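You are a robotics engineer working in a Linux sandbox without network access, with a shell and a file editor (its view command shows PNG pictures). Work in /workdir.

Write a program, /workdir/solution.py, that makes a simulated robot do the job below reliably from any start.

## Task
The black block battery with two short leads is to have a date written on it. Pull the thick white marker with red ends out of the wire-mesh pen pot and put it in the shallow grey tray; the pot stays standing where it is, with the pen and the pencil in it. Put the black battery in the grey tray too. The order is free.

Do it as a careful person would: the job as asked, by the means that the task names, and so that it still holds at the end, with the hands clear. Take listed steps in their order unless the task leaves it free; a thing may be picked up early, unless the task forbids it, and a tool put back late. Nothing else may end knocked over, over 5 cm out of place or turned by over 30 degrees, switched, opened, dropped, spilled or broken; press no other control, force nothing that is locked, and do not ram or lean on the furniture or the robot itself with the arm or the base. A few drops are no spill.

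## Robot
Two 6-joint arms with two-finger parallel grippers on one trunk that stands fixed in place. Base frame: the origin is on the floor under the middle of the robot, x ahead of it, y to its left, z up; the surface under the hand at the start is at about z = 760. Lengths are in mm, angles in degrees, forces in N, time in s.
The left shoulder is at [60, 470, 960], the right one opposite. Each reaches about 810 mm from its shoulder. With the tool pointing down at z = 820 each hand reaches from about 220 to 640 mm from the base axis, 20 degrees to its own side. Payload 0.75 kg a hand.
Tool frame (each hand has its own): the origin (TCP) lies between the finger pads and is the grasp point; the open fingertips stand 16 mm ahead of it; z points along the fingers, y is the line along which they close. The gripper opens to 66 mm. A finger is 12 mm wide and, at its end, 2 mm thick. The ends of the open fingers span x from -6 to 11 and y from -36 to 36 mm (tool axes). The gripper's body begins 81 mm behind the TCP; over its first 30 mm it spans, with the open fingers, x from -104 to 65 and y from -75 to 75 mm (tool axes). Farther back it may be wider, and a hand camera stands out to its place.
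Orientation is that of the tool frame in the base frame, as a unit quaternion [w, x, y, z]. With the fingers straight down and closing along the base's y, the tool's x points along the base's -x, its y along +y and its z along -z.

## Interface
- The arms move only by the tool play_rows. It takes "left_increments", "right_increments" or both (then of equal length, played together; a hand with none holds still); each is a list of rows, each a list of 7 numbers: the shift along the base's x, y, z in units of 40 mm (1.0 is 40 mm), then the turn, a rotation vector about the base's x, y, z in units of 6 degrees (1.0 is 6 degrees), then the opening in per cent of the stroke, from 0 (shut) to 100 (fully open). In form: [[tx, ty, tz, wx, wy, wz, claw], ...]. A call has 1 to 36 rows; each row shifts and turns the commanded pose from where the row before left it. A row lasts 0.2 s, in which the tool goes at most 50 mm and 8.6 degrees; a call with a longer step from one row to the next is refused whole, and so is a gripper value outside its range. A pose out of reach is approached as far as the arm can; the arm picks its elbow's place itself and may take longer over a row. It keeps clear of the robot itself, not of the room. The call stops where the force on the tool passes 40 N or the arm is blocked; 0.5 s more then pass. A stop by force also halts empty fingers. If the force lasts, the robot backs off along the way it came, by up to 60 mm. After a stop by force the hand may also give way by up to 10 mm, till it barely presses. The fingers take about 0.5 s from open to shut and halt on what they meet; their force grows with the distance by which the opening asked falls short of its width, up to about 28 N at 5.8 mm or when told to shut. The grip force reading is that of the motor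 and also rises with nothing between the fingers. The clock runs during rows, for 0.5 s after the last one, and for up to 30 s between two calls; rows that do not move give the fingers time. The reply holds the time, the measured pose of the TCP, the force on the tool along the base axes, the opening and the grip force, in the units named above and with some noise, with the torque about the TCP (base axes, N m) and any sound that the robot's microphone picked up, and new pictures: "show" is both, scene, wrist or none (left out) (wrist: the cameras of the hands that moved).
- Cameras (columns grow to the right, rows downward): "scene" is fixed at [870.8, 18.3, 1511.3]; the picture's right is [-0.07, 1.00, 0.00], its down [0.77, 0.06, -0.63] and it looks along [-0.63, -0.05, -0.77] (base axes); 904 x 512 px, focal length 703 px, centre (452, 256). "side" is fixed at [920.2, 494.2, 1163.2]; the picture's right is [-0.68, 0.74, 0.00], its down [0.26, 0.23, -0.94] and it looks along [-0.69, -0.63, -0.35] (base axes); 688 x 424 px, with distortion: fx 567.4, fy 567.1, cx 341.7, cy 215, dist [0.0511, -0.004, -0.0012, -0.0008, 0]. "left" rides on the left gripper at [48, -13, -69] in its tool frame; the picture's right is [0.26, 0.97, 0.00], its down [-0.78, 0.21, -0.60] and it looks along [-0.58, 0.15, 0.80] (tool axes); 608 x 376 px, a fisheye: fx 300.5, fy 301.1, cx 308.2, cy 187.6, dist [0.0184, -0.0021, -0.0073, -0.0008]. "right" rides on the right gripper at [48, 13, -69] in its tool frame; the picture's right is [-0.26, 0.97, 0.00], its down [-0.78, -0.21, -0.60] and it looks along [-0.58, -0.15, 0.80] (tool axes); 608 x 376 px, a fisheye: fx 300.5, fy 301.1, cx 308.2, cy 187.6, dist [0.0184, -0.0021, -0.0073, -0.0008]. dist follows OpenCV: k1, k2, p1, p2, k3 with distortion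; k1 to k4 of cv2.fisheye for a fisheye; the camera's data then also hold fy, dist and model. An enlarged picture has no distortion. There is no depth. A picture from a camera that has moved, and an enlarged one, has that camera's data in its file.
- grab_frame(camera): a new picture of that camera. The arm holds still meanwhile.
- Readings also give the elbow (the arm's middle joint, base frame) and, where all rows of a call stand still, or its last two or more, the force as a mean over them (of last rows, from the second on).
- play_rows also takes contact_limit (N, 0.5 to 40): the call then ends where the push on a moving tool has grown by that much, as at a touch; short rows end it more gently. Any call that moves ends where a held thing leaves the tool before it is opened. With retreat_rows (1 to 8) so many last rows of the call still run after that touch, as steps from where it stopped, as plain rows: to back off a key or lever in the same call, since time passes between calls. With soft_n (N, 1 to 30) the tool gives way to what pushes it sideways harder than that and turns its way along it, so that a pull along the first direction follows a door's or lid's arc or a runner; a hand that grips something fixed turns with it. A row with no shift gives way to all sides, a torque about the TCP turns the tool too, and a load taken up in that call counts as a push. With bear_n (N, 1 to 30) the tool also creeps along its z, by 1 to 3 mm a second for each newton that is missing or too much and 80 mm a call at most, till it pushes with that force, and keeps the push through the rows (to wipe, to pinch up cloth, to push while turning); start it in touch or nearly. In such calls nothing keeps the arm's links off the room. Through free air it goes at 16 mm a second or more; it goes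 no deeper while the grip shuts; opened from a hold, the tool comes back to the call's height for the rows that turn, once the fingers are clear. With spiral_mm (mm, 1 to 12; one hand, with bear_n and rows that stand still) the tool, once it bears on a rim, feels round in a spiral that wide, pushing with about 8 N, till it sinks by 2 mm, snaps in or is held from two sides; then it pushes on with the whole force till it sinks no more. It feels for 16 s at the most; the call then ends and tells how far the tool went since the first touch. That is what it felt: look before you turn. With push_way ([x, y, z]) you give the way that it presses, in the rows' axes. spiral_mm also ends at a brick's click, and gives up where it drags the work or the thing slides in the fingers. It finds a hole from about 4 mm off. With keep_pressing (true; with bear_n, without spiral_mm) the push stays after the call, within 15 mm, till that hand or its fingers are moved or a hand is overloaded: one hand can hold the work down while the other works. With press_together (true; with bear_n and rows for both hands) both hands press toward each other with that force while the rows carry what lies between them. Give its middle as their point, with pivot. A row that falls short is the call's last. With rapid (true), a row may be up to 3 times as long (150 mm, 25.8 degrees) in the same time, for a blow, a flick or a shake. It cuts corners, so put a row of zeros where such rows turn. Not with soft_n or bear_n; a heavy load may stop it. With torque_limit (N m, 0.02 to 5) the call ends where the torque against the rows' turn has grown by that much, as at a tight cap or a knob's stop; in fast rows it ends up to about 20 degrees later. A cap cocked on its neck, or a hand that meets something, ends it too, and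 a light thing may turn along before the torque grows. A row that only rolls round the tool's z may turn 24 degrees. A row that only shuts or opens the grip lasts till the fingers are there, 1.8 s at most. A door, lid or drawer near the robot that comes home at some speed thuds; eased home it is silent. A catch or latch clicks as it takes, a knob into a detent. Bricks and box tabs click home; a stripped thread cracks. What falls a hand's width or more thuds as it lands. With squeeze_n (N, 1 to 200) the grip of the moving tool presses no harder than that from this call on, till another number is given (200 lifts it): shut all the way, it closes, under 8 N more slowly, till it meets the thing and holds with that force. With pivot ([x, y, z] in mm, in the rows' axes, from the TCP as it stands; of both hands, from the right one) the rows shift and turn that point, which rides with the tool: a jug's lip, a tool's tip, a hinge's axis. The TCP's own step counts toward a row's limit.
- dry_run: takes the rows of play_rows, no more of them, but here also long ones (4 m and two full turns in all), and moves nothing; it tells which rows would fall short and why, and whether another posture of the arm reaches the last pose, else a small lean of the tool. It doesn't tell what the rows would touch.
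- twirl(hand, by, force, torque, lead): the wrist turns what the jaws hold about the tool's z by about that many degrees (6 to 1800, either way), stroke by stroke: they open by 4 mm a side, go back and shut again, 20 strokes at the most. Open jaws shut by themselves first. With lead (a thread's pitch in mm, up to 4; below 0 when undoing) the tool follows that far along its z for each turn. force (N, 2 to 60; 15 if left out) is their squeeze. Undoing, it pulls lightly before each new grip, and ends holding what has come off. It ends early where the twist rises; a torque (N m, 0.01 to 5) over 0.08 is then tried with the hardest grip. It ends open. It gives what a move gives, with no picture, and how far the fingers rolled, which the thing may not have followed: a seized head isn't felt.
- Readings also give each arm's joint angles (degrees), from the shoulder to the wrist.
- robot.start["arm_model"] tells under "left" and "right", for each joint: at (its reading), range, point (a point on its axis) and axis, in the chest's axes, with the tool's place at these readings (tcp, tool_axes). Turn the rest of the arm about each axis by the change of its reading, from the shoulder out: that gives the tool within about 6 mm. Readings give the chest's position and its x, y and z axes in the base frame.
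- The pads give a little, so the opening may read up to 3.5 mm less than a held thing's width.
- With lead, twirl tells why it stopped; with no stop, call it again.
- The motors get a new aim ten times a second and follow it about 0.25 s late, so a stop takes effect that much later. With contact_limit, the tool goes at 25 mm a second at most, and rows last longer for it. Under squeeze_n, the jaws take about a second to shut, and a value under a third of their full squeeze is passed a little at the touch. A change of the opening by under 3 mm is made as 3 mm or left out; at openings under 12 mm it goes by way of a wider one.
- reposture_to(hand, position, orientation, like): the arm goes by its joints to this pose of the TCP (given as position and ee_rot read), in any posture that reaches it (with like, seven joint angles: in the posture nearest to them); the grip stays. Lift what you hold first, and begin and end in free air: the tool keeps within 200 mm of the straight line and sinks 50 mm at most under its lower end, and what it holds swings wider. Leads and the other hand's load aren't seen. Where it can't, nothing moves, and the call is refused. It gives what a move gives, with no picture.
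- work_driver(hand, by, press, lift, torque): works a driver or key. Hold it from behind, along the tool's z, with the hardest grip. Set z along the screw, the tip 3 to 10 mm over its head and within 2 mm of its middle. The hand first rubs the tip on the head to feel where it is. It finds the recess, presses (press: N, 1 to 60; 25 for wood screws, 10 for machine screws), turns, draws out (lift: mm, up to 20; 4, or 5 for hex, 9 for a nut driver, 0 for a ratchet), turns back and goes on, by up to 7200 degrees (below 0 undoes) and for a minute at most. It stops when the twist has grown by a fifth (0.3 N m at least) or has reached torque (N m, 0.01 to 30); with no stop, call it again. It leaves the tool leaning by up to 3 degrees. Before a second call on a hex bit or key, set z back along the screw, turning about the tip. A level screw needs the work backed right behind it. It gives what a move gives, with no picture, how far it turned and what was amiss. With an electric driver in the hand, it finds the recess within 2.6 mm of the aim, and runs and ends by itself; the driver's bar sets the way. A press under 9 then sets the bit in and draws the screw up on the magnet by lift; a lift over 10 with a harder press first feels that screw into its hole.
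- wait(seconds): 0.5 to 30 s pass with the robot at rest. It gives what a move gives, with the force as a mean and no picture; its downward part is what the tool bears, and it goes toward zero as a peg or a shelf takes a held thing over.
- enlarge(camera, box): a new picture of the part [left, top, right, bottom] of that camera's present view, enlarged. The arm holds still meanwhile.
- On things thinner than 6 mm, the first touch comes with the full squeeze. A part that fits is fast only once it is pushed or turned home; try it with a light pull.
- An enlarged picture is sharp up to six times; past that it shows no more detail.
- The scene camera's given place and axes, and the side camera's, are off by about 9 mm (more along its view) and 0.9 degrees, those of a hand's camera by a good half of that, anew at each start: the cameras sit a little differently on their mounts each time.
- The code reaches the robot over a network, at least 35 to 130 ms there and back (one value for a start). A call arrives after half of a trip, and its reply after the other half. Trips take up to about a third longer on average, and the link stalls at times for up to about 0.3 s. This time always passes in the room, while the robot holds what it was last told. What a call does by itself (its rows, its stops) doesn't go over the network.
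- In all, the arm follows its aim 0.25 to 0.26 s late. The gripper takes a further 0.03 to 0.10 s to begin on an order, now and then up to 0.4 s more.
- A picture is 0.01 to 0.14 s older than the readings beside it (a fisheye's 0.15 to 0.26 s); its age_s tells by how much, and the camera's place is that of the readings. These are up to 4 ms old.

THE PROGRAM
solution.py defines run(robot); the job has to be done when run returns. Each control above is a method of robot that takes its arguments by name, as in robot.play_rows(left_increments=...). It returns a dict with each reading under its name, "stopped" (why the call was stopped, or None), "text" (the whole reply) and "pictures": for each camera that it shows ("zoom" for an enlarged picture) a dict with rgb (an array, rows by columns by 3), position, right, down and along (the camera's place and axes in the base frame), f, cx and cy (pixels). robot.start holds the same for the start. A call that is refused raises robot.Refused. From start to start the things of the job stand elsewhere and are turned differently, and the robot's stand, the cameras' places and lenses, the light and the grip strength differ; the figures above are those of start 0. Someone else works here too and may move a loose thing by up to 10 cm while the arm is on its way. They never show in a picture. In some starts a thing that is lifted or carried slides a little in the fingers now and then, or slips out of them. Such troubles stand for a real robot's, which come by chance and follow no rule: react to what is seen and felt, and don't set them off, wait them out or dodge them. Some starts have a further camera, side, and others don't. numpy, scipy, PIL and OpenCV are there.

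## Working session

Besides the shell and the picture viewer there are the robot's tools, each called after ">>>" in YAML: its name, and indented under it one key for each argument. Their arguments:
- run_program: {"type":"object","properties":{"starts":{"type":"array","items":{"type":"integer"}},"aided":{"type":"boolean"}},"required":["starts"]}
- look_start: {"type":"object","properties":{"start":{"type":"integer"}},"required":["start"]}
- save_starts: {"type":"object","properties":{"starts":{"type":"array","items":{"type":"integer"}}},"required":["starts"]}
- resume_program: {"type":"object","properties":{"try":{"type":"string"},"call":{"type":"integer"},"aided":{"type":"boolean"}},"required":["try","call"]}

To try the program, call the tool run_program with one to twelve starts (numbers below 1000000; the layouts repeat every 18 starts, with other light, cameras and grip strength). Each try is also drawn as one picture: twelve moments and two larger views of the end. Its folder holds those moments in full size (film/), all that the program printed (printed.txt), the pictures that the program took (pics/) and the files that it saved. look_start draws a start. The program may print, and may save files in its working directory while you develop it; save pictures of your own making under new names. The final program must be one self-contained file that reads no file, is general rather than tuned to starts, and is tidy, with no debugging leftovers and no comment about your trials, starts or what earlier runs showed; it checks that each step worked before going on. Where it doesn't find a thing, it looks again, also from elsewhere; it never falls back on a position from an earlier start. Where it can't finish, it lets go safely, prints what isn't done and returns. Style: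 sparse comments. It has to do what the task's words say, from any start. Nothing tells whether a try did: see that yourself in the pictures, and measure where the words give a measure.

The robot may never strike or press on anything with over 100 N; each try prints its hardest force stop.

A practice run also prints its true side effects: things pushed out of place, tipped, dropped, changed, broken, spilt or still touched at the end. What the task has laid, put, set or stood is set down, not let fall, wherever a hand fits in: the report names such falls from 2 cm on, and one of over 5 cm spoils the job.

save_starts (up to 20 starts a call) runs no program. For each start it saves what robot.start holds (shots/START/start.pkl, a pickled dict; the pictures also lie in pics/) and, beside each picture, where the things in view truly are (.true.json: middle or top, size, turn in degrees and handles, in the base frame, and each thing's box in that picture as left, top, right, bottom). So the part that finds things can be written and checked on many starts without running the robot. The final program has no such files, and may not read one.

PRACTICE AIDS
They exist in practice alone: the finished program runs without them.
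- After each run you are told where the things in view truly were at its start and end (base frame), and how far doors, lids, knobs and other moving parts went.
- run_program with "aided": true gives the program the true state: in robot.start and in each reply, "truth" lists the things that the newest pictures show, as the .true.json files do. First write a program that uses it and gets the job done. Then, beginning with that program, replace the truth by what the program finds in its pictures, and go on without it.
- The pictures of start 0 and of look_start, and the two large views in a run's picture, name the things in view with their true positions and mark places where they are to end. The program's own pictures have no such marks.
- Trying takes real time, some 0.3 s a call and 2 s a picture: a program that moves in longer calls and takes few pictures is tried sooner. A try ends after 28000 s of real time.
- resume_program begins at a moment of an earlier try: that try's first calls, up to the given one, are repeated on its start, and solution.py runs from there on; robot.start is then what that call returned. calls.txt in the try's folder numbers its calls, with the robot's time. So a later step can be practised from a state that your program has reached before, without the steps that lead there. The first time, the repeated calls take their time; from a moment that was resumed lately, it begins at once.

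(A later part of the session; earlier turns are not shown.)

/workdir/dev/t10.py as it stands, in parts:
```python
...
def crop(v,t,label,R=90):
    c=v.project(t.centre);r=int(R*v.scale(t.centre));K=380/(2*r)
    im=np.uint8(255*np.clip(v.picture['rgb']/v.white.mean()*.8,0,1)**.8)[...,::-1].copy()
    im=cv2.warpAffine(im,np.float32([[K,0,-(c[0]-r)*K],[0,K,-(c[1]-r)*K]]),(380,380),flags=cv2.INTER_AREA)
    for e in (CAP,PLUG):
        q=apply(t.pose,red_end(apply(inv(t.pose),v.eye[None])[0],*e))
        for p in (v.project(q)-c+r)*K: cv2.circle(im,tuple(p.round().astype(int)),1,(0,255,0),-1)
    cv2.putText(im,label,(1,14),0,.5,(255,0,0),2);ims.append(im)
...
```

View /workdir/v/pens.png

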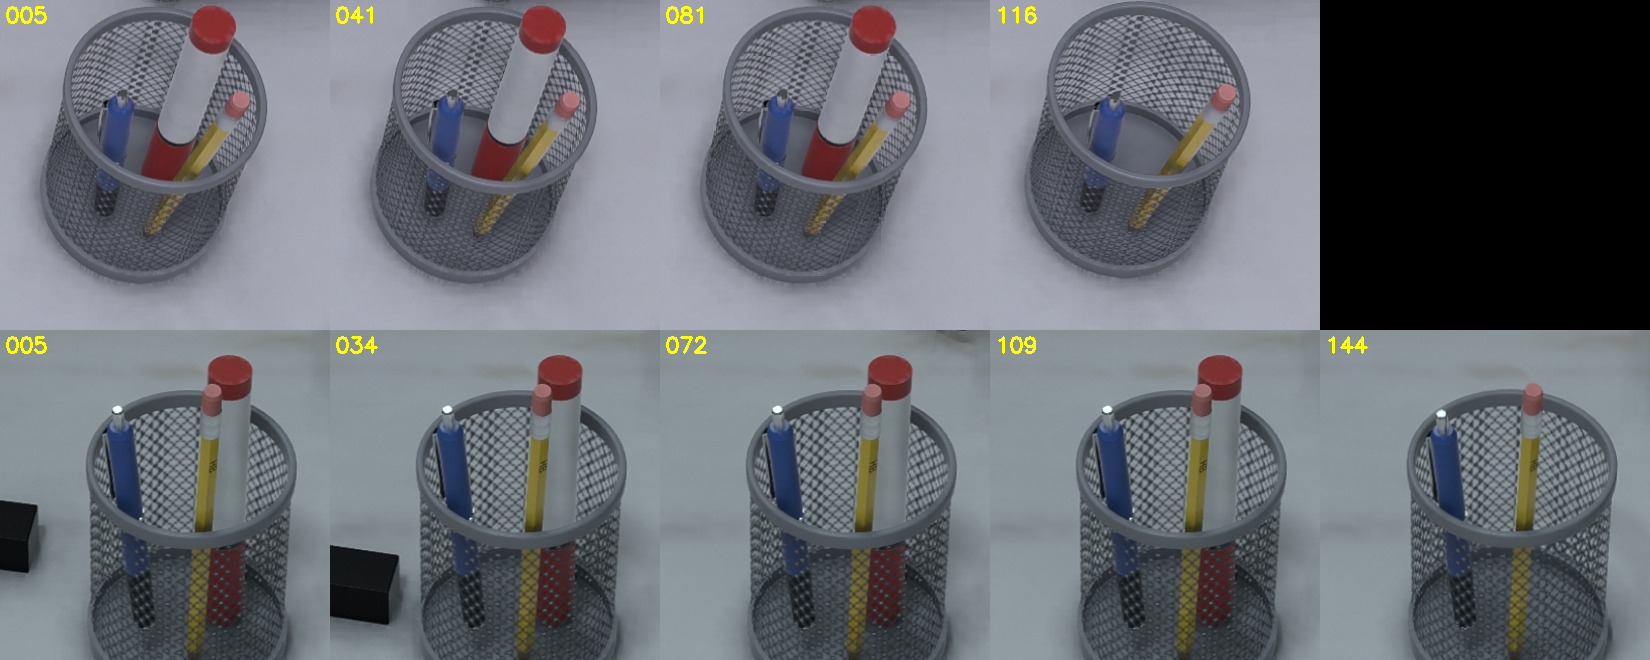

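>>> run_program:
  starts: [369516,764100,223618,168135,638808,118640,730353,147634,354505]

```text
start 369516: the program ran to its end; ended at 198 s after 93 calls; force stops 0; side effects: none; picture: runs/045_start369516/film.png
truly, at the start (base frame, mm): marker pen middle [472.0, 16.0, 831.0], turned 17.0 degrees; parts tray top [411.0, 194.0, 764.0], turned -92.0 degrees; torch battery middle [477.0, -130.0, 770.0], turned -4.0 degrees; pen middle [469.0, -28.0, 835.0], turned 92.0 degrees; pencil middle [498.0, -16.0, 849.0], turned 151.0 degrees; pen pot middle [470.0, 0.0, 809.0], turned -90.0 degrees; parts tray middle [411.0, 194.0, 772.0], turned -92.0 degrees; treble knob middle [599.0, 152.0, 771.0], turned to 50.0 degrees (shut -135.0, open 135.0); stylus middle [570.0, -301.0, 764.0], turned 75.0 degrees; bass knob middle [604.0, 133.0, 771.0], turned to -0.0 degrees (shut -135.0, open 135.0); torch reflector middle [661.0, -157.0, 777.0], turned -58.0 degrees; torch tail cap middle [620.0, 320.0, 844.0], turned -90.0 degrees; volume knob middle [608.0, 114.0, 771.0], turned to 70.0 degrees (shut 0.0, open 270.0); pocket torch switch middle [605.0, 320.0, 802.0], slid to -0.0 (shut 0.0, open 6.0); red clip jaw middle [680.0, -79.0, 767.0], turned to -0.0 degrees (shut 0.0, open 14.0); phone middle [651.0, 36.0, 764.0], turned -78.0 degrees
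truly, at the end (base frame, mm): marker pen middle [417.0, 196.0, 774.0], turned 72.0 degrees; parts tray top [411.0, 195.0, 764.0], turned -92.0 degrees; torch battery middle [374.0, 234.0, 774.0], turned 85.0 degrees; sponge middle [420.0, 700.0, 776.0]; block battery middle [555.0, -479.0, 768.0], turned 82.0 degrees; stylus middle [570.0, -301.0, 764.0], turned 75.0 degrees; glass fuse middle [556.0, -560.0, 763.0], turned -75.0 degrees; red probe middle [612.0, -516.0, 765.0], turned 90.0 degrees; rechargeable cell middle [605.0, 592.0, 771.0], turned -91.0 degrees; rechargeable cell middle [605.0, 660.0, 771.0], turned -95.0 degrees; circuit board middle [655.0, -395.0, 767.0], turned -84.0 degrees
truly, parts that move: treble knob turns from -135 (shut) to 135 (open) degrees: 50 at the start, 50 to 50 on the way, 50 at the end; bass knob turns from -135 (shut) to 135 (open) degrees: -0 at the start, -0 to -0 on the way, -0 at the end; volume knob turns from 0 (shut) to 270 (open) degrees: 70 at the start, 70 to 70 on the way, 70 at the end; pocket torch switch slides from 0 (shut) to 6 (open) mm: -0 at the start, -0 to -0 on the way, -0 at the end; red clip jaw turns from 0 (shut) to 14 (open) degrees: -0 at the start, -0 to -0 on the way, -0 at the end; cell tester sliding contact slides from 0 (shut) to 12 (open) mm: 0 at the start, 0 to 0 on the way, 0 at the end
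Both lie in the tray.

start 764100: the program ran to its end; ended at 202 s after 94 calls; force stops 0; side effects: none; picture: runs/045_start764100/film.png
truly, at the start (base frame, mm): marker pen middle [472.0, -34.0, 831.0], turned 17.0 degrees; parts tray top [439.0, 168.0, 764.0], turned 7.0 degrees; torch battery middle [502.0, -193.0, 770.0], turned -14.0 degrees; pen middle [469.0, -78.0, 835.0], turned 92.0 degrees; pencil middle [498.0, -66.0, 849.0], turned 151.0 degrees; pen pot middle [470.0, -50.0, 809.0], turned -90.0 degrees; parts tray middle [439.0, 168.0, 772.0], turned 7.0 degrees; torch tail cap middle [620.0, 270.0, 844.0], turned -90.0 degrees; treble knob middle [599.0, 102.0, 771.0], turned to 50.0 degrees (shut -135.0, open 135.0); pocket torch switch middle [605.0, 270.0, 802.0], slid to -0.0 (shut 0.0, open 6.0); bass knob middle [604.0, 83.0, 771.0], turned to -0.0 degrees (shut -135.0, open 135.0); volume knob middle [608.0, 64.0, 771.0], turned to 70.0 degrees (shut 0.0, open 270.0); pocket torch middle [620.0, 270.0, 798.0], turned -90.0 degrees; stylus middle [570.0, -351.0, 764.0], turned 75.0 degrees; amplifier middle [657.0, 95.0, 770.0], turned 102.0 degrees; torch reflector middle [661.0, -207.0, 777.0], turned -58.0 degrees
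truly, at the end (base frame, mm): marker pen middle [436.0, 191.0, 774.0], turned 180.0 degrees; parts tray top [439.0, 168.0, 764.0], turned 7.0 degrees; torch battery middle [419.0, 151.0, 774.0], turned 8.0 degrees; sponge middle [420.0, 650.0, 776.0]; block battery middle [555.0, -529.0, 768.0], turned 82.0 degrees; stylus middle [570.0, -351.0, 764.0], turned 75.0 degrees; glass fuse middle [556.0, -610.0, 763.0], turned -75.0 degrees; rechargeable cell middle [605.0, 542.0, 771.0], turned -91.0 degrees; red probe middle [612.0, -566.0, 765.0], turned 90.0 degrees; cell tester sliding contact middle [640.0, 445.0, 790.0], slid to 0.0 (shut 0.0, open 12.0); cell tray middle [635.0, 575.0, 767.0], turned -90.0 degrees; circuit board middle [655.0, -445.0, 767.0], turned -84.0 degrees
truly, parts that move: treble knob turns from -135 (shut) to 135 (open) degrees: 50 at the start, 50 to 50 on the way, 50 at the end; pocket torch switch slides from 0 (shut) to 6 (open) mm: -0 at the start, -0 to -0 on the way, -0 at the end; bass knob turns from -135 (shut) to 135 (open) degrees: -0 at the start, -0 to -0 on the way, -0 at the end; volume knob turns from 0 (shut) to 270 (open) degrees: 70 at the start, 70 to 70 on the way, 70 at the end; cell tester sliding contact slides from 0 (shut) to 12 (open) mm: 0 at the start, 0 to 0 on the way, 0 at the end; red clip jaw turns from 0 (shut) to 14 (open) degrees: -0 at the start, -0 to -0 on the way, -0 at the end; torch slide switch slides from 0 (shut) to 4 (open) mm: 0 at the start, 0 to 0 on the way, 0 at the end
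Both lie in the tray.

start 223618: the program ran to its end; ended at 238 s after 106 calls; force stops 0; side effects: none; picture: runs/045_start223618/film.png
truly, at the start (base frame, mm): marker pen middle [422.0, -83.0, 831.0], turned 17.0 degrees; parts tray top [391.0, 143.0, 764.0], turned 167.0 degrees; torch battery middle [452.0, -188.0, 770.0], turned -140.0 degrees; pen middle [419.0, -128.0, 835.0], turned 92.0 degrees; pencil middle [448.0, -116.0, 849.0], turned 151.0 degrees; pen pot middle [420.0, -100.0, 809.0], turned -90.0 degrees; parts tray middle [391.0, 143.0, 772.0], turned 167.0 degrees; torch tail cap middle [570.0, 220.0, 844.0], turned -90.0 degrees; pocket torch switch middle [555.0, 220.0, 802.0], slid to -0.0 (shut 0.0, open 6.0); treble knob middle [549.0, 52.0, 771.0], turned to 50.0 degrees (shut -135.0, open 135.0); bass knob middle [554.0, 33.0, 771.0], turned to -0.0 degrees (shut -135.0, open 135.0); pocket torch middle [570.0, 220.0, 798.0], turned -90.0 degrees; volume knob middle [558.0, 14.0, 771.0], turned to 70.0 degrees (shut 0.0, open 270.0); torch reflector middle [611.0, -257.0, 777.0], turned -58.0 degrees; stylus middle [520.0, -401.0, 764.0], turned 75.0 degrees; black lamp wire middle [639.0, -237.0, 782.0]
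truly, at the end (base frame, mm): marker pen middle [401.0, 176.0, 772.0], turned -9.0 degrees; parts tray top [387.0, 140.0, 764.0], turned 168.0 degrees; torch battery middle [421.0, 132.0, 774.0], turned -20.0 degrees; sponge middle [370.0, 600.0, 776.0]; stylus middle [520.0, -401.0, 764.0], turned 75.0 degrees; block battery middle [505.0, -579.0, 768.0], turned 82.0 degrees; rechargeable cell middle [555.0, 560.0, 771.0], turned -95.0 degrees; rechargeable cell middle [555.0, 492.0, 771.0], turned -91.0 degrees; cell tray middle [585.0, 525.0, 767.0], turned -90.0 degrees; cell tester sliding contact middle [590.0, 395.0, 790.0], slid to 0.0 (shut 0.0, open 12.0); circuit board middle [605.0, -495.0, 767.0], turned -84.0 degrees; rechargeable cell middle [611.0, 560.0, 771.0], turned -87.0 degrees; rechargeable cell middle [611.0, 492.0, 771.0], turned -83.0 degrees; pen middle [419.0, -128.0, 835.0], turned 92.0 degrees; red probe middle [562.0, -616.0, 765.0], turned 90.0 degrees; pencil middle [448.0, -116.0, 849.0], turned 151.0 degrees
truly, parts that move: pocket torch switch slides from 0 (shut) to 6 (open) mm: -0 at the start, -0 to -0 on the way, -0 at the end; treble knob turns from -135 (shut) to 135 (open) degrees: 50 at the start, 50 to 50 on the way, 50 at the end; bass knob turns from -135 (shut) to 135 (open) degrees: -0 at the start, -0 to -0 on the way, -0 at the end; volume knob turns from 0 (shut) to 270 (open) degrees: 70 at the start, 70 to 70 on the way, 70 at the end; red clip jaw turns from 0 (shut) to 14 (open) degrees: -0 at the start, -0 to -0 on the way, -0 at the end; cell tester sliding contact slides from 0 (shut) to 12 (open) mm: 0 at the start, 0 to 0 on the way, 0 at the end; phone power button slides from 0 (shut) to 0 (open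) mm: -0 at the start, -0 to -0 on the way, -0 at the end; torch slide switch slides from 0 (shut) to 4 (open) mm: 0 at the start, 0 to 0 on the way, 0 at the end
Trying again: the battery is not before the fingers
Both lie in the tray.

start 168135: the program ran to its end; ended at 223 s after 102 calls; force stops 0; side effects: none; picture: runs/045_start168135/film.png
truly, at the start (base frame, mm): marker pen middle [422.0, -83.0, 831.0], turned 17.0 degrees; parts tray top [390.0, 178.0, 764.0], turned -48.0 degrees; torch battery middle [329.0, -168.0, 770.0], turned 105.0 degrees; pen middle [419.0, -128.0, 835.0], turned 92.0 degrees; pencil middle [448.0, -116.0, 849.0], turned 151.0 degrees; pen pot middle [420.0, -100.0, 809.0], turned -90.0 degrees; parts tray middle [390.0, 178.0, 772.0], turned -48.0 degrees; torch tail cap middle [570.0, 220.0, 844.0], turned -90.0 degrees; volume knob middle [558.0, 14.0, 771.0], turned to 70.0 degrees (shut 0.0, open 270.0); bass knob middle [554.0, 33.0, 771.0], turned to -0.0 degrees (shut -135.0, open 135.0); treble knob middle [549.0, 52.0, 771.0], turned to 50.0 degrees (shut -135.0, open 135.0); phone middle [601.0, -63.0, 764.0], turned -78.0 degrees; pocket torch switch middle [555.0, 220.0, 802.0], slid to -0.0 (shut 0.0, open 6.0); red clip jaw middle [630.0, -178.0, 767.0], turned to -0.0 degrees (shut 0.0, open 14.0); torch reflector middle [611.0, -257.0, 777.0], turned -58.0 degrees; pocket torch middle [570.0, 220.0, 798.0], turned -90.0 degrees
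truly, at the end (base frame, mm): marker pen middle [371.0, 166.0, 774.0], turned 136.0 degrees; parts tray top [390.0, 178.0, 764.0], turned -49.0 degrees; torch battery middle [389.0, 212.0, 774.0], turned -46.0 degrees; sponge middle [370.0, 600.0, 776.0]; block battery middle [505.0, -579.0, 768.0], turned 82.0 degrees; stylus middle [520.0, -400.0, 764.0], turned 75.0 degrees; circuit board middle [605.0, -495.0, 767.0], turned -84.0 degrees; red probe middle [562.0, -616.0, 765.0], turned 90.0 degrees; pen middle [419.0, -128.0, 835.0], turned 92.0 degrees; pencil middle [448.0, -116.0, 849.0], turned 151.0 degrees; black probe middle [612.0, -616.0, 766.0], turned 90.0 degrees; rechargeable cell middle [555.0, 560.0, 771.0], turned -95.0 degrees; torch reflector middle [611.0, -257.0, 777.0], turned -58.0 degrees; rechargeable cell middle [555.0, 492.0, 771.0], turned -91.0 degrees
truly, parts that move: volume knob turns from 0 (shut) to 270 (open) degrees: 70 at the start, 70 to 70 on the way, 70 at the end; bass knob turns from -135 (shut) to 135 (open) degrees: -0 at the start, -0 to -0 on the way, -0 at the end; treble knob turns from -135 (shut) to 135 (open) degrees: 50 at the start, 50 to 50 on the way, 50 at the end; pocket torch switch slides from 0 (shut) to 6 (open) mm: -0 at the start, -0 to -0 on the way, -0 at the end; red clip jaw turns from 0 (shut) to 14 (open) degrees: -0 at the start, -0 to -0 on the way, -0 at the end; phone power button slides from 0 (shut) to 0 (open) mm: -0 at the start, -0 to -0 on the way, -0 at the end; phone volume down button slides from 0 (shut) to 0 (open) mm: -0 at the start, -0 to -0 on the way, -0 at the end; cell tester sliding contact slides from 0 (shut) to 12 (open) mm: 0 at the start, 0 to 0 on the way, 0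 at the end
Both lie in the tray.

start 638808: the program ran to its end; ended at 202 s after 95 calls; force stops 0; side effects: none; picture: runs/045_start638808/film.png
truly, at the start (base frame, mm): marker pen middle [472.0, 16.0, 831.0], turned 17.0 degrees; parts tray top [387.0, 215.0, 764.0], turned -58.0 degrees; torch battery middle [435.0, -149.0, 770.0], turned -129.0 degrees; pen middle [469.0, -28.0, 835.0], turned 92.0 degrees; pencil middle [498.0, -16.0, 849.0], turned 151.0 degrees; pen pot middle [470.0, 0.0, 809.0], turned -90.0 degrees; parts tray middle [387.0, 215.0, 772.0], turned -58.0 degrees; torch tail cap middle [620.0, 320.0, 844.0], turned -90.0 degrees; stylus middle [570.0, -301.0, 764.0], turned 75.0 degrees; pocket torch switch middle [605.0, 320.0, 802.0], slid to -0.0 (shut 0.0, open 6.0); torch reflector middle [661.0, -157.0, 777.0], turned -58.0 degrees; treble knob middle [599.0, 152.0, 771.0], turned to 50.0 degrees (shut -135.0, open 135.0); pocket torch middle [620.0, 320.0, 798.0], turned -90.0 degrees; bass knob middle [604.0, 133.0, 771.0], turned to -0.0 degrees (shut -135.0, open 135.0); red clip jaw middle [680.0, -79.0, 767.0], turned to -0.0 degrees (shut 0.0, open 14.0); volume knob middle [608.0, 114.0, 771.0], turned to 70.0 degrees (shut 0.0, open 270.0)
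truly, at the end (base frame, mm): marker pen middle [411.0, 230.0, 774.0], turned -50.0 degrees; parts tray top [385.0, 216.0, 764.0], turned -58.0 degrees; torch battery middle [380.0, 183.0, 774.0], turned 125.0 degrees; sponge middle [420.0, 700.0, 776.0]; block battery middle [555.0, -479.0, 768.0], turned 82.0 degrees; stylus middle [570.0, -301.0, 764.0], turned 75.0 degrees; red probe middle [612.0, -516.0, 765.0], turned 90.0 degrees; cell tester sliding contact middle [640.0, 495.0, 790.0], slid to 0.0 (shut 0.0, open 12.0)
truly, parts that move: pocket torch switch slides from 0 (shut) to 6 (open) mm: -0 at the start, -0 to -0 on the way, -0 at the end; treble knob turns from -135 (shut) to 135 (open) degrees: 50 at the start, 50 to 50 on the way, 50 at the end; bass knob turns from -135 (shut) to 135 (open) degrees: -0 at the start, -0 to -0 on the way, -0 at the end; red clip jaw turns from 0 (shut) to 14 (open) degrees: -0 at the start, -0 to -0 on the way, -0 at the end; volume knob turns from 0 (shut) to 270 (open) degrees: 70 at the start, 70 to 70 on the way, 70 at the end; cell tester sliding contact slides from 0 (shut) to 12 (open) mm: 0 at the start, 0 to 0 on the way, 0 at the end; small black clip jaw turns from 0 (shut) to 14 (open) degrees: -0 at the start, -0 to -0 on the way, -0 at the end
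Both lie in the tray.

start 118640: the program ran to its end; ended at 142 s after 69 calls; force stops 0; side effects: none; picture: runs/045_start118640/film.png
truly, at the start (base frame, mm): marker pen middle [472.0, -34.0, 831.0], turned 17.0 degrees; parts tray top [389.0, 122.0, 764.0], turned -102.0 degrees; torch battery middle [385.0, -205.0, 770.0], turned 159.0 degrees; parts tray middle [389.0, 122.0, 772.0], turned -102.0 degrees; pencil middle [498.0, -66.0, 849.0], turned 151.0 degrees; pen middle [469.0, -78.0, 835.0], turned 92.0 degrees; pen pot middle [470.0, -50.0, 809.0], turned -90.0 degrees; treble knob middle [599.0, 102.0, 771.0], turned to 50.0 degrees (shut -135.0, open 135.0); bass knob middle [604.0, 83.0, 771.0], turned to -0.0 degrees (shut -135.0, open 135.0); torch tail cap middle [620.0, 270.0, 844.0], turned -90.0 degrees; volume knob middle [608.0, 64.0, 771.0], turned to 70.0 degrees (shut 0.0, open 270.0); pocket torch switch middle [605.0, 270.0, 802.0], slid to -0.0 (shut 0.0, open 6.0); pocket torch middle [620.0, 270.0, 798.0], turned -90.0 degrees; amplifier middle [657.0, 95.0, 770.0], turned 102.0 degrees; phone middle [651.0, -14.0, 764.0], turned -78.0 degrees; stylus middle [570.0, -351.0, 764.0], turned 75.0 degrees
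truly, at the end (base frame, mm): marker pen middle [417.0, 112.0, 774.0], turned -98.0 degrees; parts tray top [392.0, 121.0, 764.0], turned -102.0 degrees; torch battery middle [368.0, 83.0, 774.0], turned -104.0 degrees; sponge middle [420.0, 650.0, 776.0]; stylus middle [570.0, -351.0, 764.0], turned 75.0 degrees; block battery middle [555.0, -529.0, 768.0], turned 82.0 degrees; pen middle [469.0, -78.0, 835.0], turned 92.0 degrees; pencil middle [498.0, -66.0, 849.0], turned 151.0 degrees; circuit board middle [655.0, -445.0, 767.0], turned -84.0 degrees; red probe middle [612.0, -566.0, 765.0], turned 90.0 degrees
truly, parts that move: treble knob turns from -135 (shut) to 135 (open) degrees: 50 at the start, 50 to 50 on the way, 50 at the end; bass knob turns from -135 (shut) to 135 (open) degrees: -0 at the start, -0 to -0 on the way, -0 at the end; volume knob turns from 0 (shut) to 270 (open) degrees: 70 at the start, 70 to 70 on the way, 70 at the end; pocket torch switch slides from 0 (shut) to 6 (open) mm: -0 at the start, -0 to -0 on the way, -0 at the end; red clip jaw turns from 0 (shut) to 14 (open) degrees: -0 at the start, -0 to -0 on the way, -0 at the end; cell tester sliding contact slides from 0 (shut) to 12 (open) mm: 0 at the start, 0 to 0 on the way, 0 at the end
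Both lie in the tray.

start 730353: the program ran to its end; ended at 231 s after 101 calls; force stops 0; side effects: none; picture: runs/045_start730353/film.png
truly, at the start (base frame, mm): marker pen middle [472.0, -33.0, 831.0], turned 17.0 degrees; parts tray top [383.0, 161.0, 764.0], turned -23.0 degrees; torch battery middle [482.0, -218.0, 770.0], turned 14.0 degrees; pen middle [469.0, -78.0, 835.0], turned 92.0 degrees; pencil middle [498.0, -66.0, 849.0], turned 151.0 degrees; parts tray middle [383.0, 161.0, 772.0], turned -23.0 degrees; pen pot middle [470.0, -50.0, 809.0], turned -90.0 degrees
truly, at the end (base frame, mm): marker pen middle [373.0, 139.0, 773.0], turned -32.0 degrees; parts tray top [382.0, 170.0, 764.0], turned -24.0 degrees; torch battery middle [407.0, 165.0, 774.0], turned 161.0 degrees; stylus middle [570.0, -350.0, 764.0], turned 75.0 degrees; block battery middle [555.0, -529.0, 768.0], turned 82.0 degrees; pen middle [469.0, -78.0, 835.0], turned 92.0 degrees; cell tester sliding contact middle [640.0, 445.0, 790.0], slid to 0.0 (shut 0.0, open 12.0); pencil middle [498.0, -66.0, 849.0], turned 151.0 degrees
truly, parts that move: cell tester sliding contact slides from 0 (shut) to 12 (open) mm: 0 at the start, 0 to 0 on the way, 0 at the end; red clip jaw turns from 0 (shut) to 14 (open) degrees: -0 at the start, -0 to -0 on the way, -0 at the end; small black clip jaw turns from 0 (shut) to 14 (open) degrees: -0 at the start, -0 to -0 on the way, -0 at the end; torch slide switch slides from 0 (shut) to 4 (open) mm: 0 at the start, 0 to 0 on the way, 0 at the end; volume knob turns from 0 (shut) to 270 (open) degrees: 70 at the start, 70 to 70 on the way, 70 at the end; bass knob turns from -135 (shut) to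 135 (open) degrees: -0 at the start, -0 to -0 on the way, -0 at the end; treble knob turns from -135 (shut) to 135 (open) degrees: 50 at the start, 50 to 50 on the way, 50 at the end; pocket torch switch slides from 0 (shut) to 6 (open) mm: -0 at the start, -0 to -0 on the way, -0 at the end
Both lie in the tray.

start 147634: the program ran to its end; ended at 215 s after 107 calls; force stops 0; side effects: none; picture: runs/045_start147634/film.png
truly, at the start (base frame, mm): marker pen middle [522.0, 16.0, 831.0], turned 17.0 degrees; parts tray top [406.0, 203.0, 764.0], turned -132.0 degrees; torch battery middle [411.0, -168.0, 770.0], turned -174.0 degrees; parts tray middle [406.0, 203.0, 772.0], turned -132.0 degrees; pen middle [519.0, -28.0, 835.0], turned 92.0 degrees; pencil middle [548.0, -16.0, 849.0], turned 151.0 degrees; pen pot middle [520.0, 0.0, 809.0], turned -90.0 degrees; torch tail cap middle [670.0, 320.0, 844.0], turned -90.0 degrees; treble knob middle [649.0, 152.0, 771.0], turned to 50.0 degrees (shut -135.0, open 135.0); bass knob middle [654.0, 133.0, 771.0], turned to -0.0 degrees (shut -135.0, open 135.0); volume knob middle [658.0, 114.0, 771.0], turned to 70.0 degrees (shut 0.0, open 270.0); pocket torch middle [670.0, 320.0, 798.0], turned -90.0 degrees; amplifier middle [707.0, 145.0, 770.0], turned 102.0 degrees; stylus middle [620.0, -301.0, 764.0], turned 75.0 degrees
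truly, at the end (base frame, mm): marker pen middle [422.0, 179.0, 774.0], turned -126.0 degrees; parts tray top [410.0, 198.0, 764.0], turned -132.0 degrees; torch battery middle [383.0, 172.0, 774.0], turned -137.0 degrees; block battery middle [605.0, -479.0, 768.0], turned 82.0 degrees; stylus middle [620.0, -301.0, 764.0], turned 75.0 degrees; glass fuse middle [606.0, -560.0, 763.0], turned -75.0 degrees
truly, parts that move: treble knob turns from -135 (shut) to 135 (open) degrees: 50 at the start, 50 to 50 on the way, 50 at the end; bass knob turns from -135 (shut) to 135 (open) degrees: -0 at the start, -0 to -0 on the way, -0 at the end; volume knob turns from 0 (shut) to 270 (open) degrees: 70 at the start, 70 to 70 on the way, 70 at the end; red clip jaw turns from 0 (shut) to 14 (open) degrees: -0 at the start, -0 to -0 on the way, -0 at the end; pocket torch switch slides from 0 (shut) to 6 (open) mm: -0 at the start, -0 to -0 on the way, -0 at the end; cell tester sliding contact slides from 0 (shut) to 12 (open) mm: 0 at the start, 0 to 0 on the way, 0 at the end
Trying again: the battery is not before the fingers
Both lie in the tray.

start 354505: the program ran to its end; ended at 150 s after 67 calls; force stops 0; side effects: none; picture: runs/045_start354505/film.png
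truly, at the start (base frame, mm): marker pen middle [422.0, -33.0, 831.0], turned 17.0 degrees; parts tray top [326.0, 136.0, 764.0], turned 123.0 degrees; torch battery middle [472.0, -151.0, 770.0], turned -115.0 degrees; pen middle [419.0, -78.0, 835.0], turned 92.0 degrees; pencil middle [448.0, -66.0, 849.0], turned 151.0 degrees; pen pot middle [420.0, -50.0, 809.0], turned -90.0 degrees; parts tray middle [326.0, 136.0, 772.0], turned 123.0 degrees; torch reflector middle [611.0, -207.0, 777.0], turned -58.0 degrees; stylus middle [520.0, -351.0, 764.0], turned 75.0 degrees; torch tail cap middle [570.0, 270.0, 844.0], turned -90.0 degrees; black lamp wire middle [639.0, -187.0, 782.0]; treble knob middle [549.0, 102.0, 771.0], turned to 50.0 degrees (shut -135.0, open 135.0); pocket torch switch middle [555.0, 270.0, 802.0], slid to -0.0 (shut 0.0, open 6.0); red clip jaw middle [630.0, -129.0, 767.0], turned to -0.0 degrees (shut 0.0, open 14.0); yellow lamp wire middle [645.0, -197.0, 779.0]; red lamp wire middle [648.0, -200.0, 781.0]
truly, at the end (base frame, mm): marker pen middle [306.0, 101.0, 774.0], turned -65.0 degrees; parts tray top [326.0, 133.0, 764.0], turned 123.0 degrees; torch battery middle [347.0, 118.0, 774.0], turned -124.0 degrees; stylus middle [520.0, -351.0, 764.0], turned 75.0 degrees; block battery middle [505.0, -529.0, 768.0], turned 82.0 degrees; rechargeable cell middle [555.0, 542.0, 771.0], turned -91.0 degrees; cell tester sliding contact middle [590.0, 445.0, 790.0], slid to 0.0 (shut 0.0, open 12.0); torch tail cap middle [570.0, 270.0, 844.0], turned -90.0 degrees; pocket torch switch middle [555.0, 270.0, 802.0], slid to -0.0 (shut 0.0, open 6.0); glass fuse middle [506.0, -610.0, 763.0], turned -75.0 degrees; pen middle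 [418.0, -78.0, 835.0], turned 102.0 degrees; cell tray middle [585.0, 575.0, 767.0], turned -90.0 degrees; cell tester middle [610.0, 405.0, 776.0], turned -90.0 degrees; circuit board middle [605.0, -445.0, 767.0], turned -84.0 degrees; rechargeable cell middle [611.0, 542.0, 771.0], turned -83.0 degrees; pencil middle [445.0, -64.0, 849.0], turned 153.0 degrees
truly, parts that move: treble knob turns from -135 (shut) to 135 (open) degrees: 50 at the start, 50 to 50 on the way, 50 at the end; pocket torch switch slides from 0 (shut) to 6 (open) mm: -0 at the start, -0 to -0 on the way, -0 at the end; red clip jaw turns from 0 (shut) to 14 (open) degrees: -0 at the start, -0 to -0 on the way, -0 at the end; cell tester sliding contact slides from 0 (shut) to 12 (open) mm: 0 at the start, 0 to 0 on the way, 0 at the end; bass knob turns from -135 (shut) to 135 (open) degrees: -0 at the start, -0 to -0 on the way, -0 at the end; volume knob turns from 0 (shut) to 270 (open) degrees: 70 at the start, 70 to 70 on the way, 70 at the end
Both lie in the tray.
```

```bash
cd /workdir && python - <<'E'
import glob
from PIL import Image,ImageDraw
ds=sorted(glob.glob('runs/04[45]_start*'));W,H=400,250
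o=Image.new('RGB',(W*5,H*4))
for k,d in enumerate(ds):
    im=Image.open(sorted(glob.glob(d+'/film/*'))[-1]).convert('RGB').resize((W,H),Image.LANCZOS)
    ImageDraw.Draw(im).text((4,2),d.split('start')[1],fill=(255,255,0));o.paste(im,(W*(k%5),H*(k//5)))
for k,s in enumerate(('223618','730353')):
    im=Image.open(f'runs/045_start{s}/film.png').convert('RGB').crop((0,600,640,1000)).resize((W,H),Image.LANCZOS);o.paste(im,(W*(3+k),H*3))
o.save('v/sh045.png')
E
cmp solution.py final_044.py && cmp solution.py runs/045_start354505/solution.py && echo same; cat runs/04[45]_*/printed.txt | sort | uniq -c
```

```text
same
     18 Both lie in the tray.
      4 Trying again: the battery has slipped out of the fingers
      2 Trying again: the battery is not before the fingers
      1 Trying again: the battery is not where it was seen
```

View /workdir/v/sh045.png

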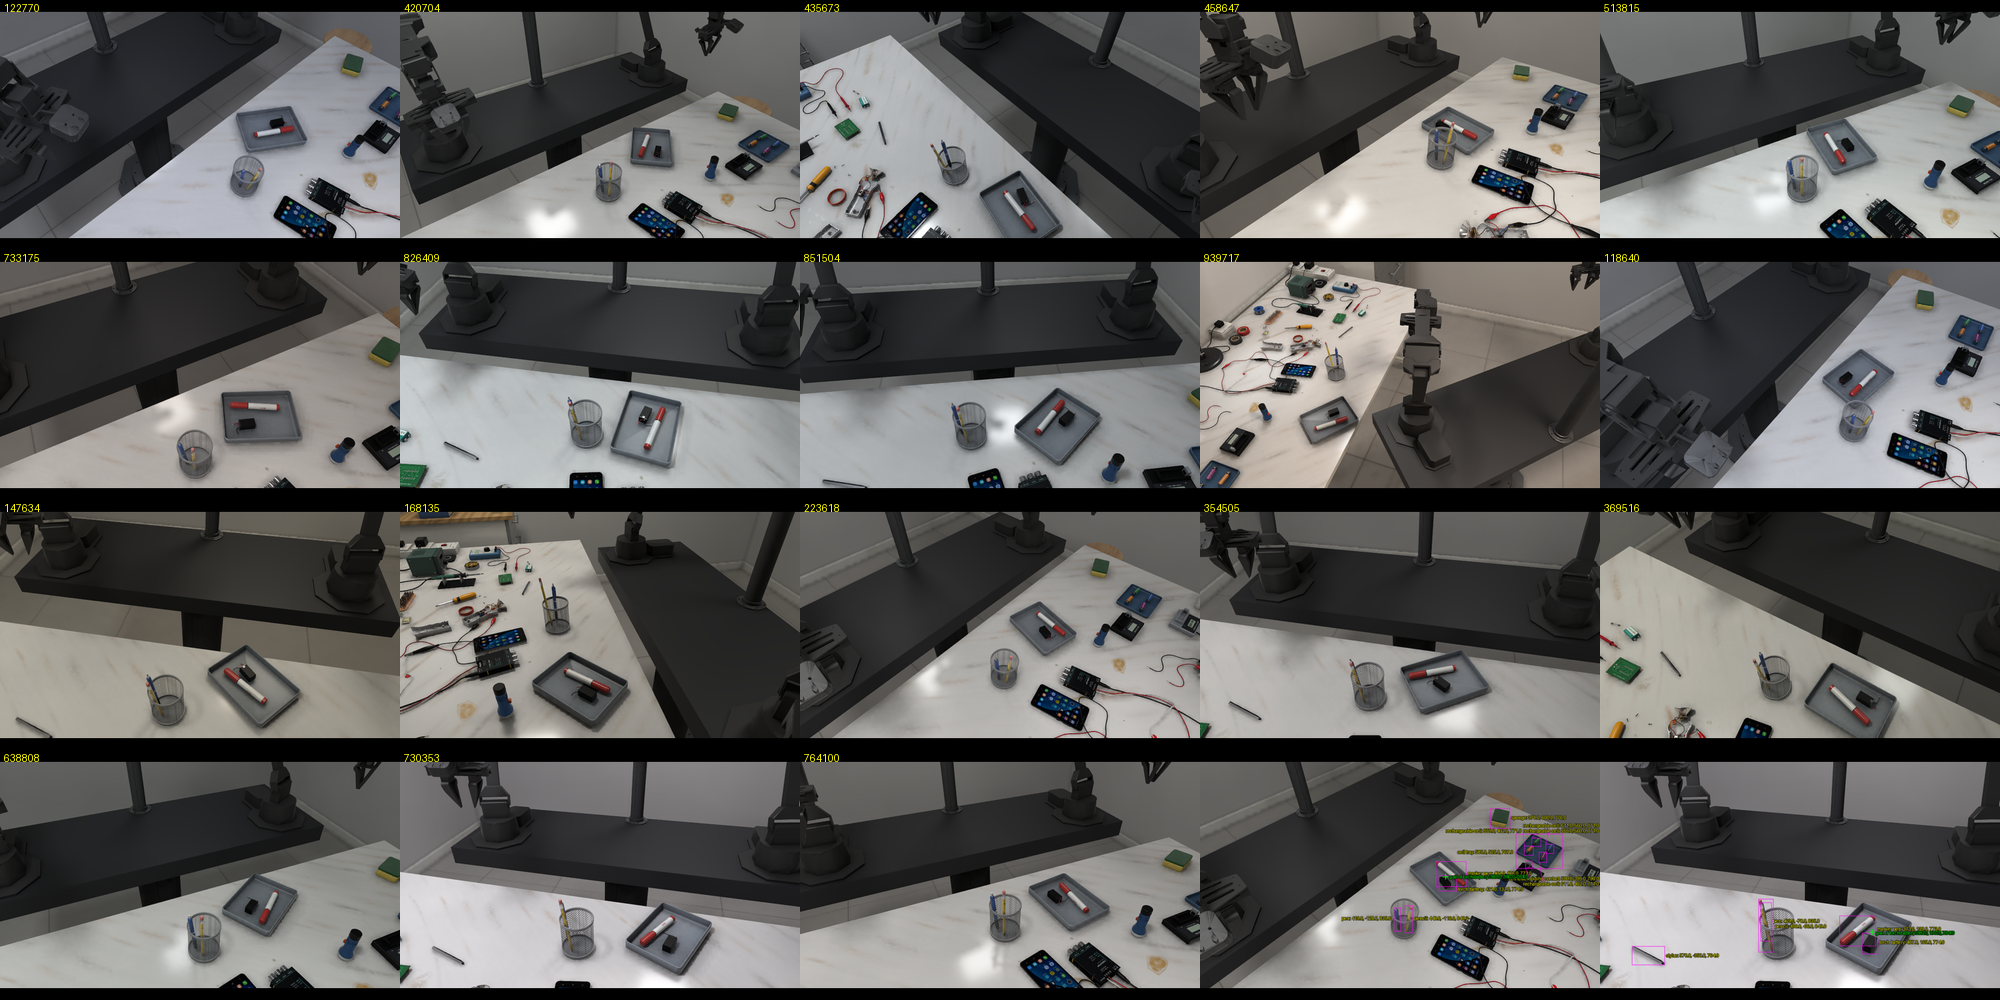

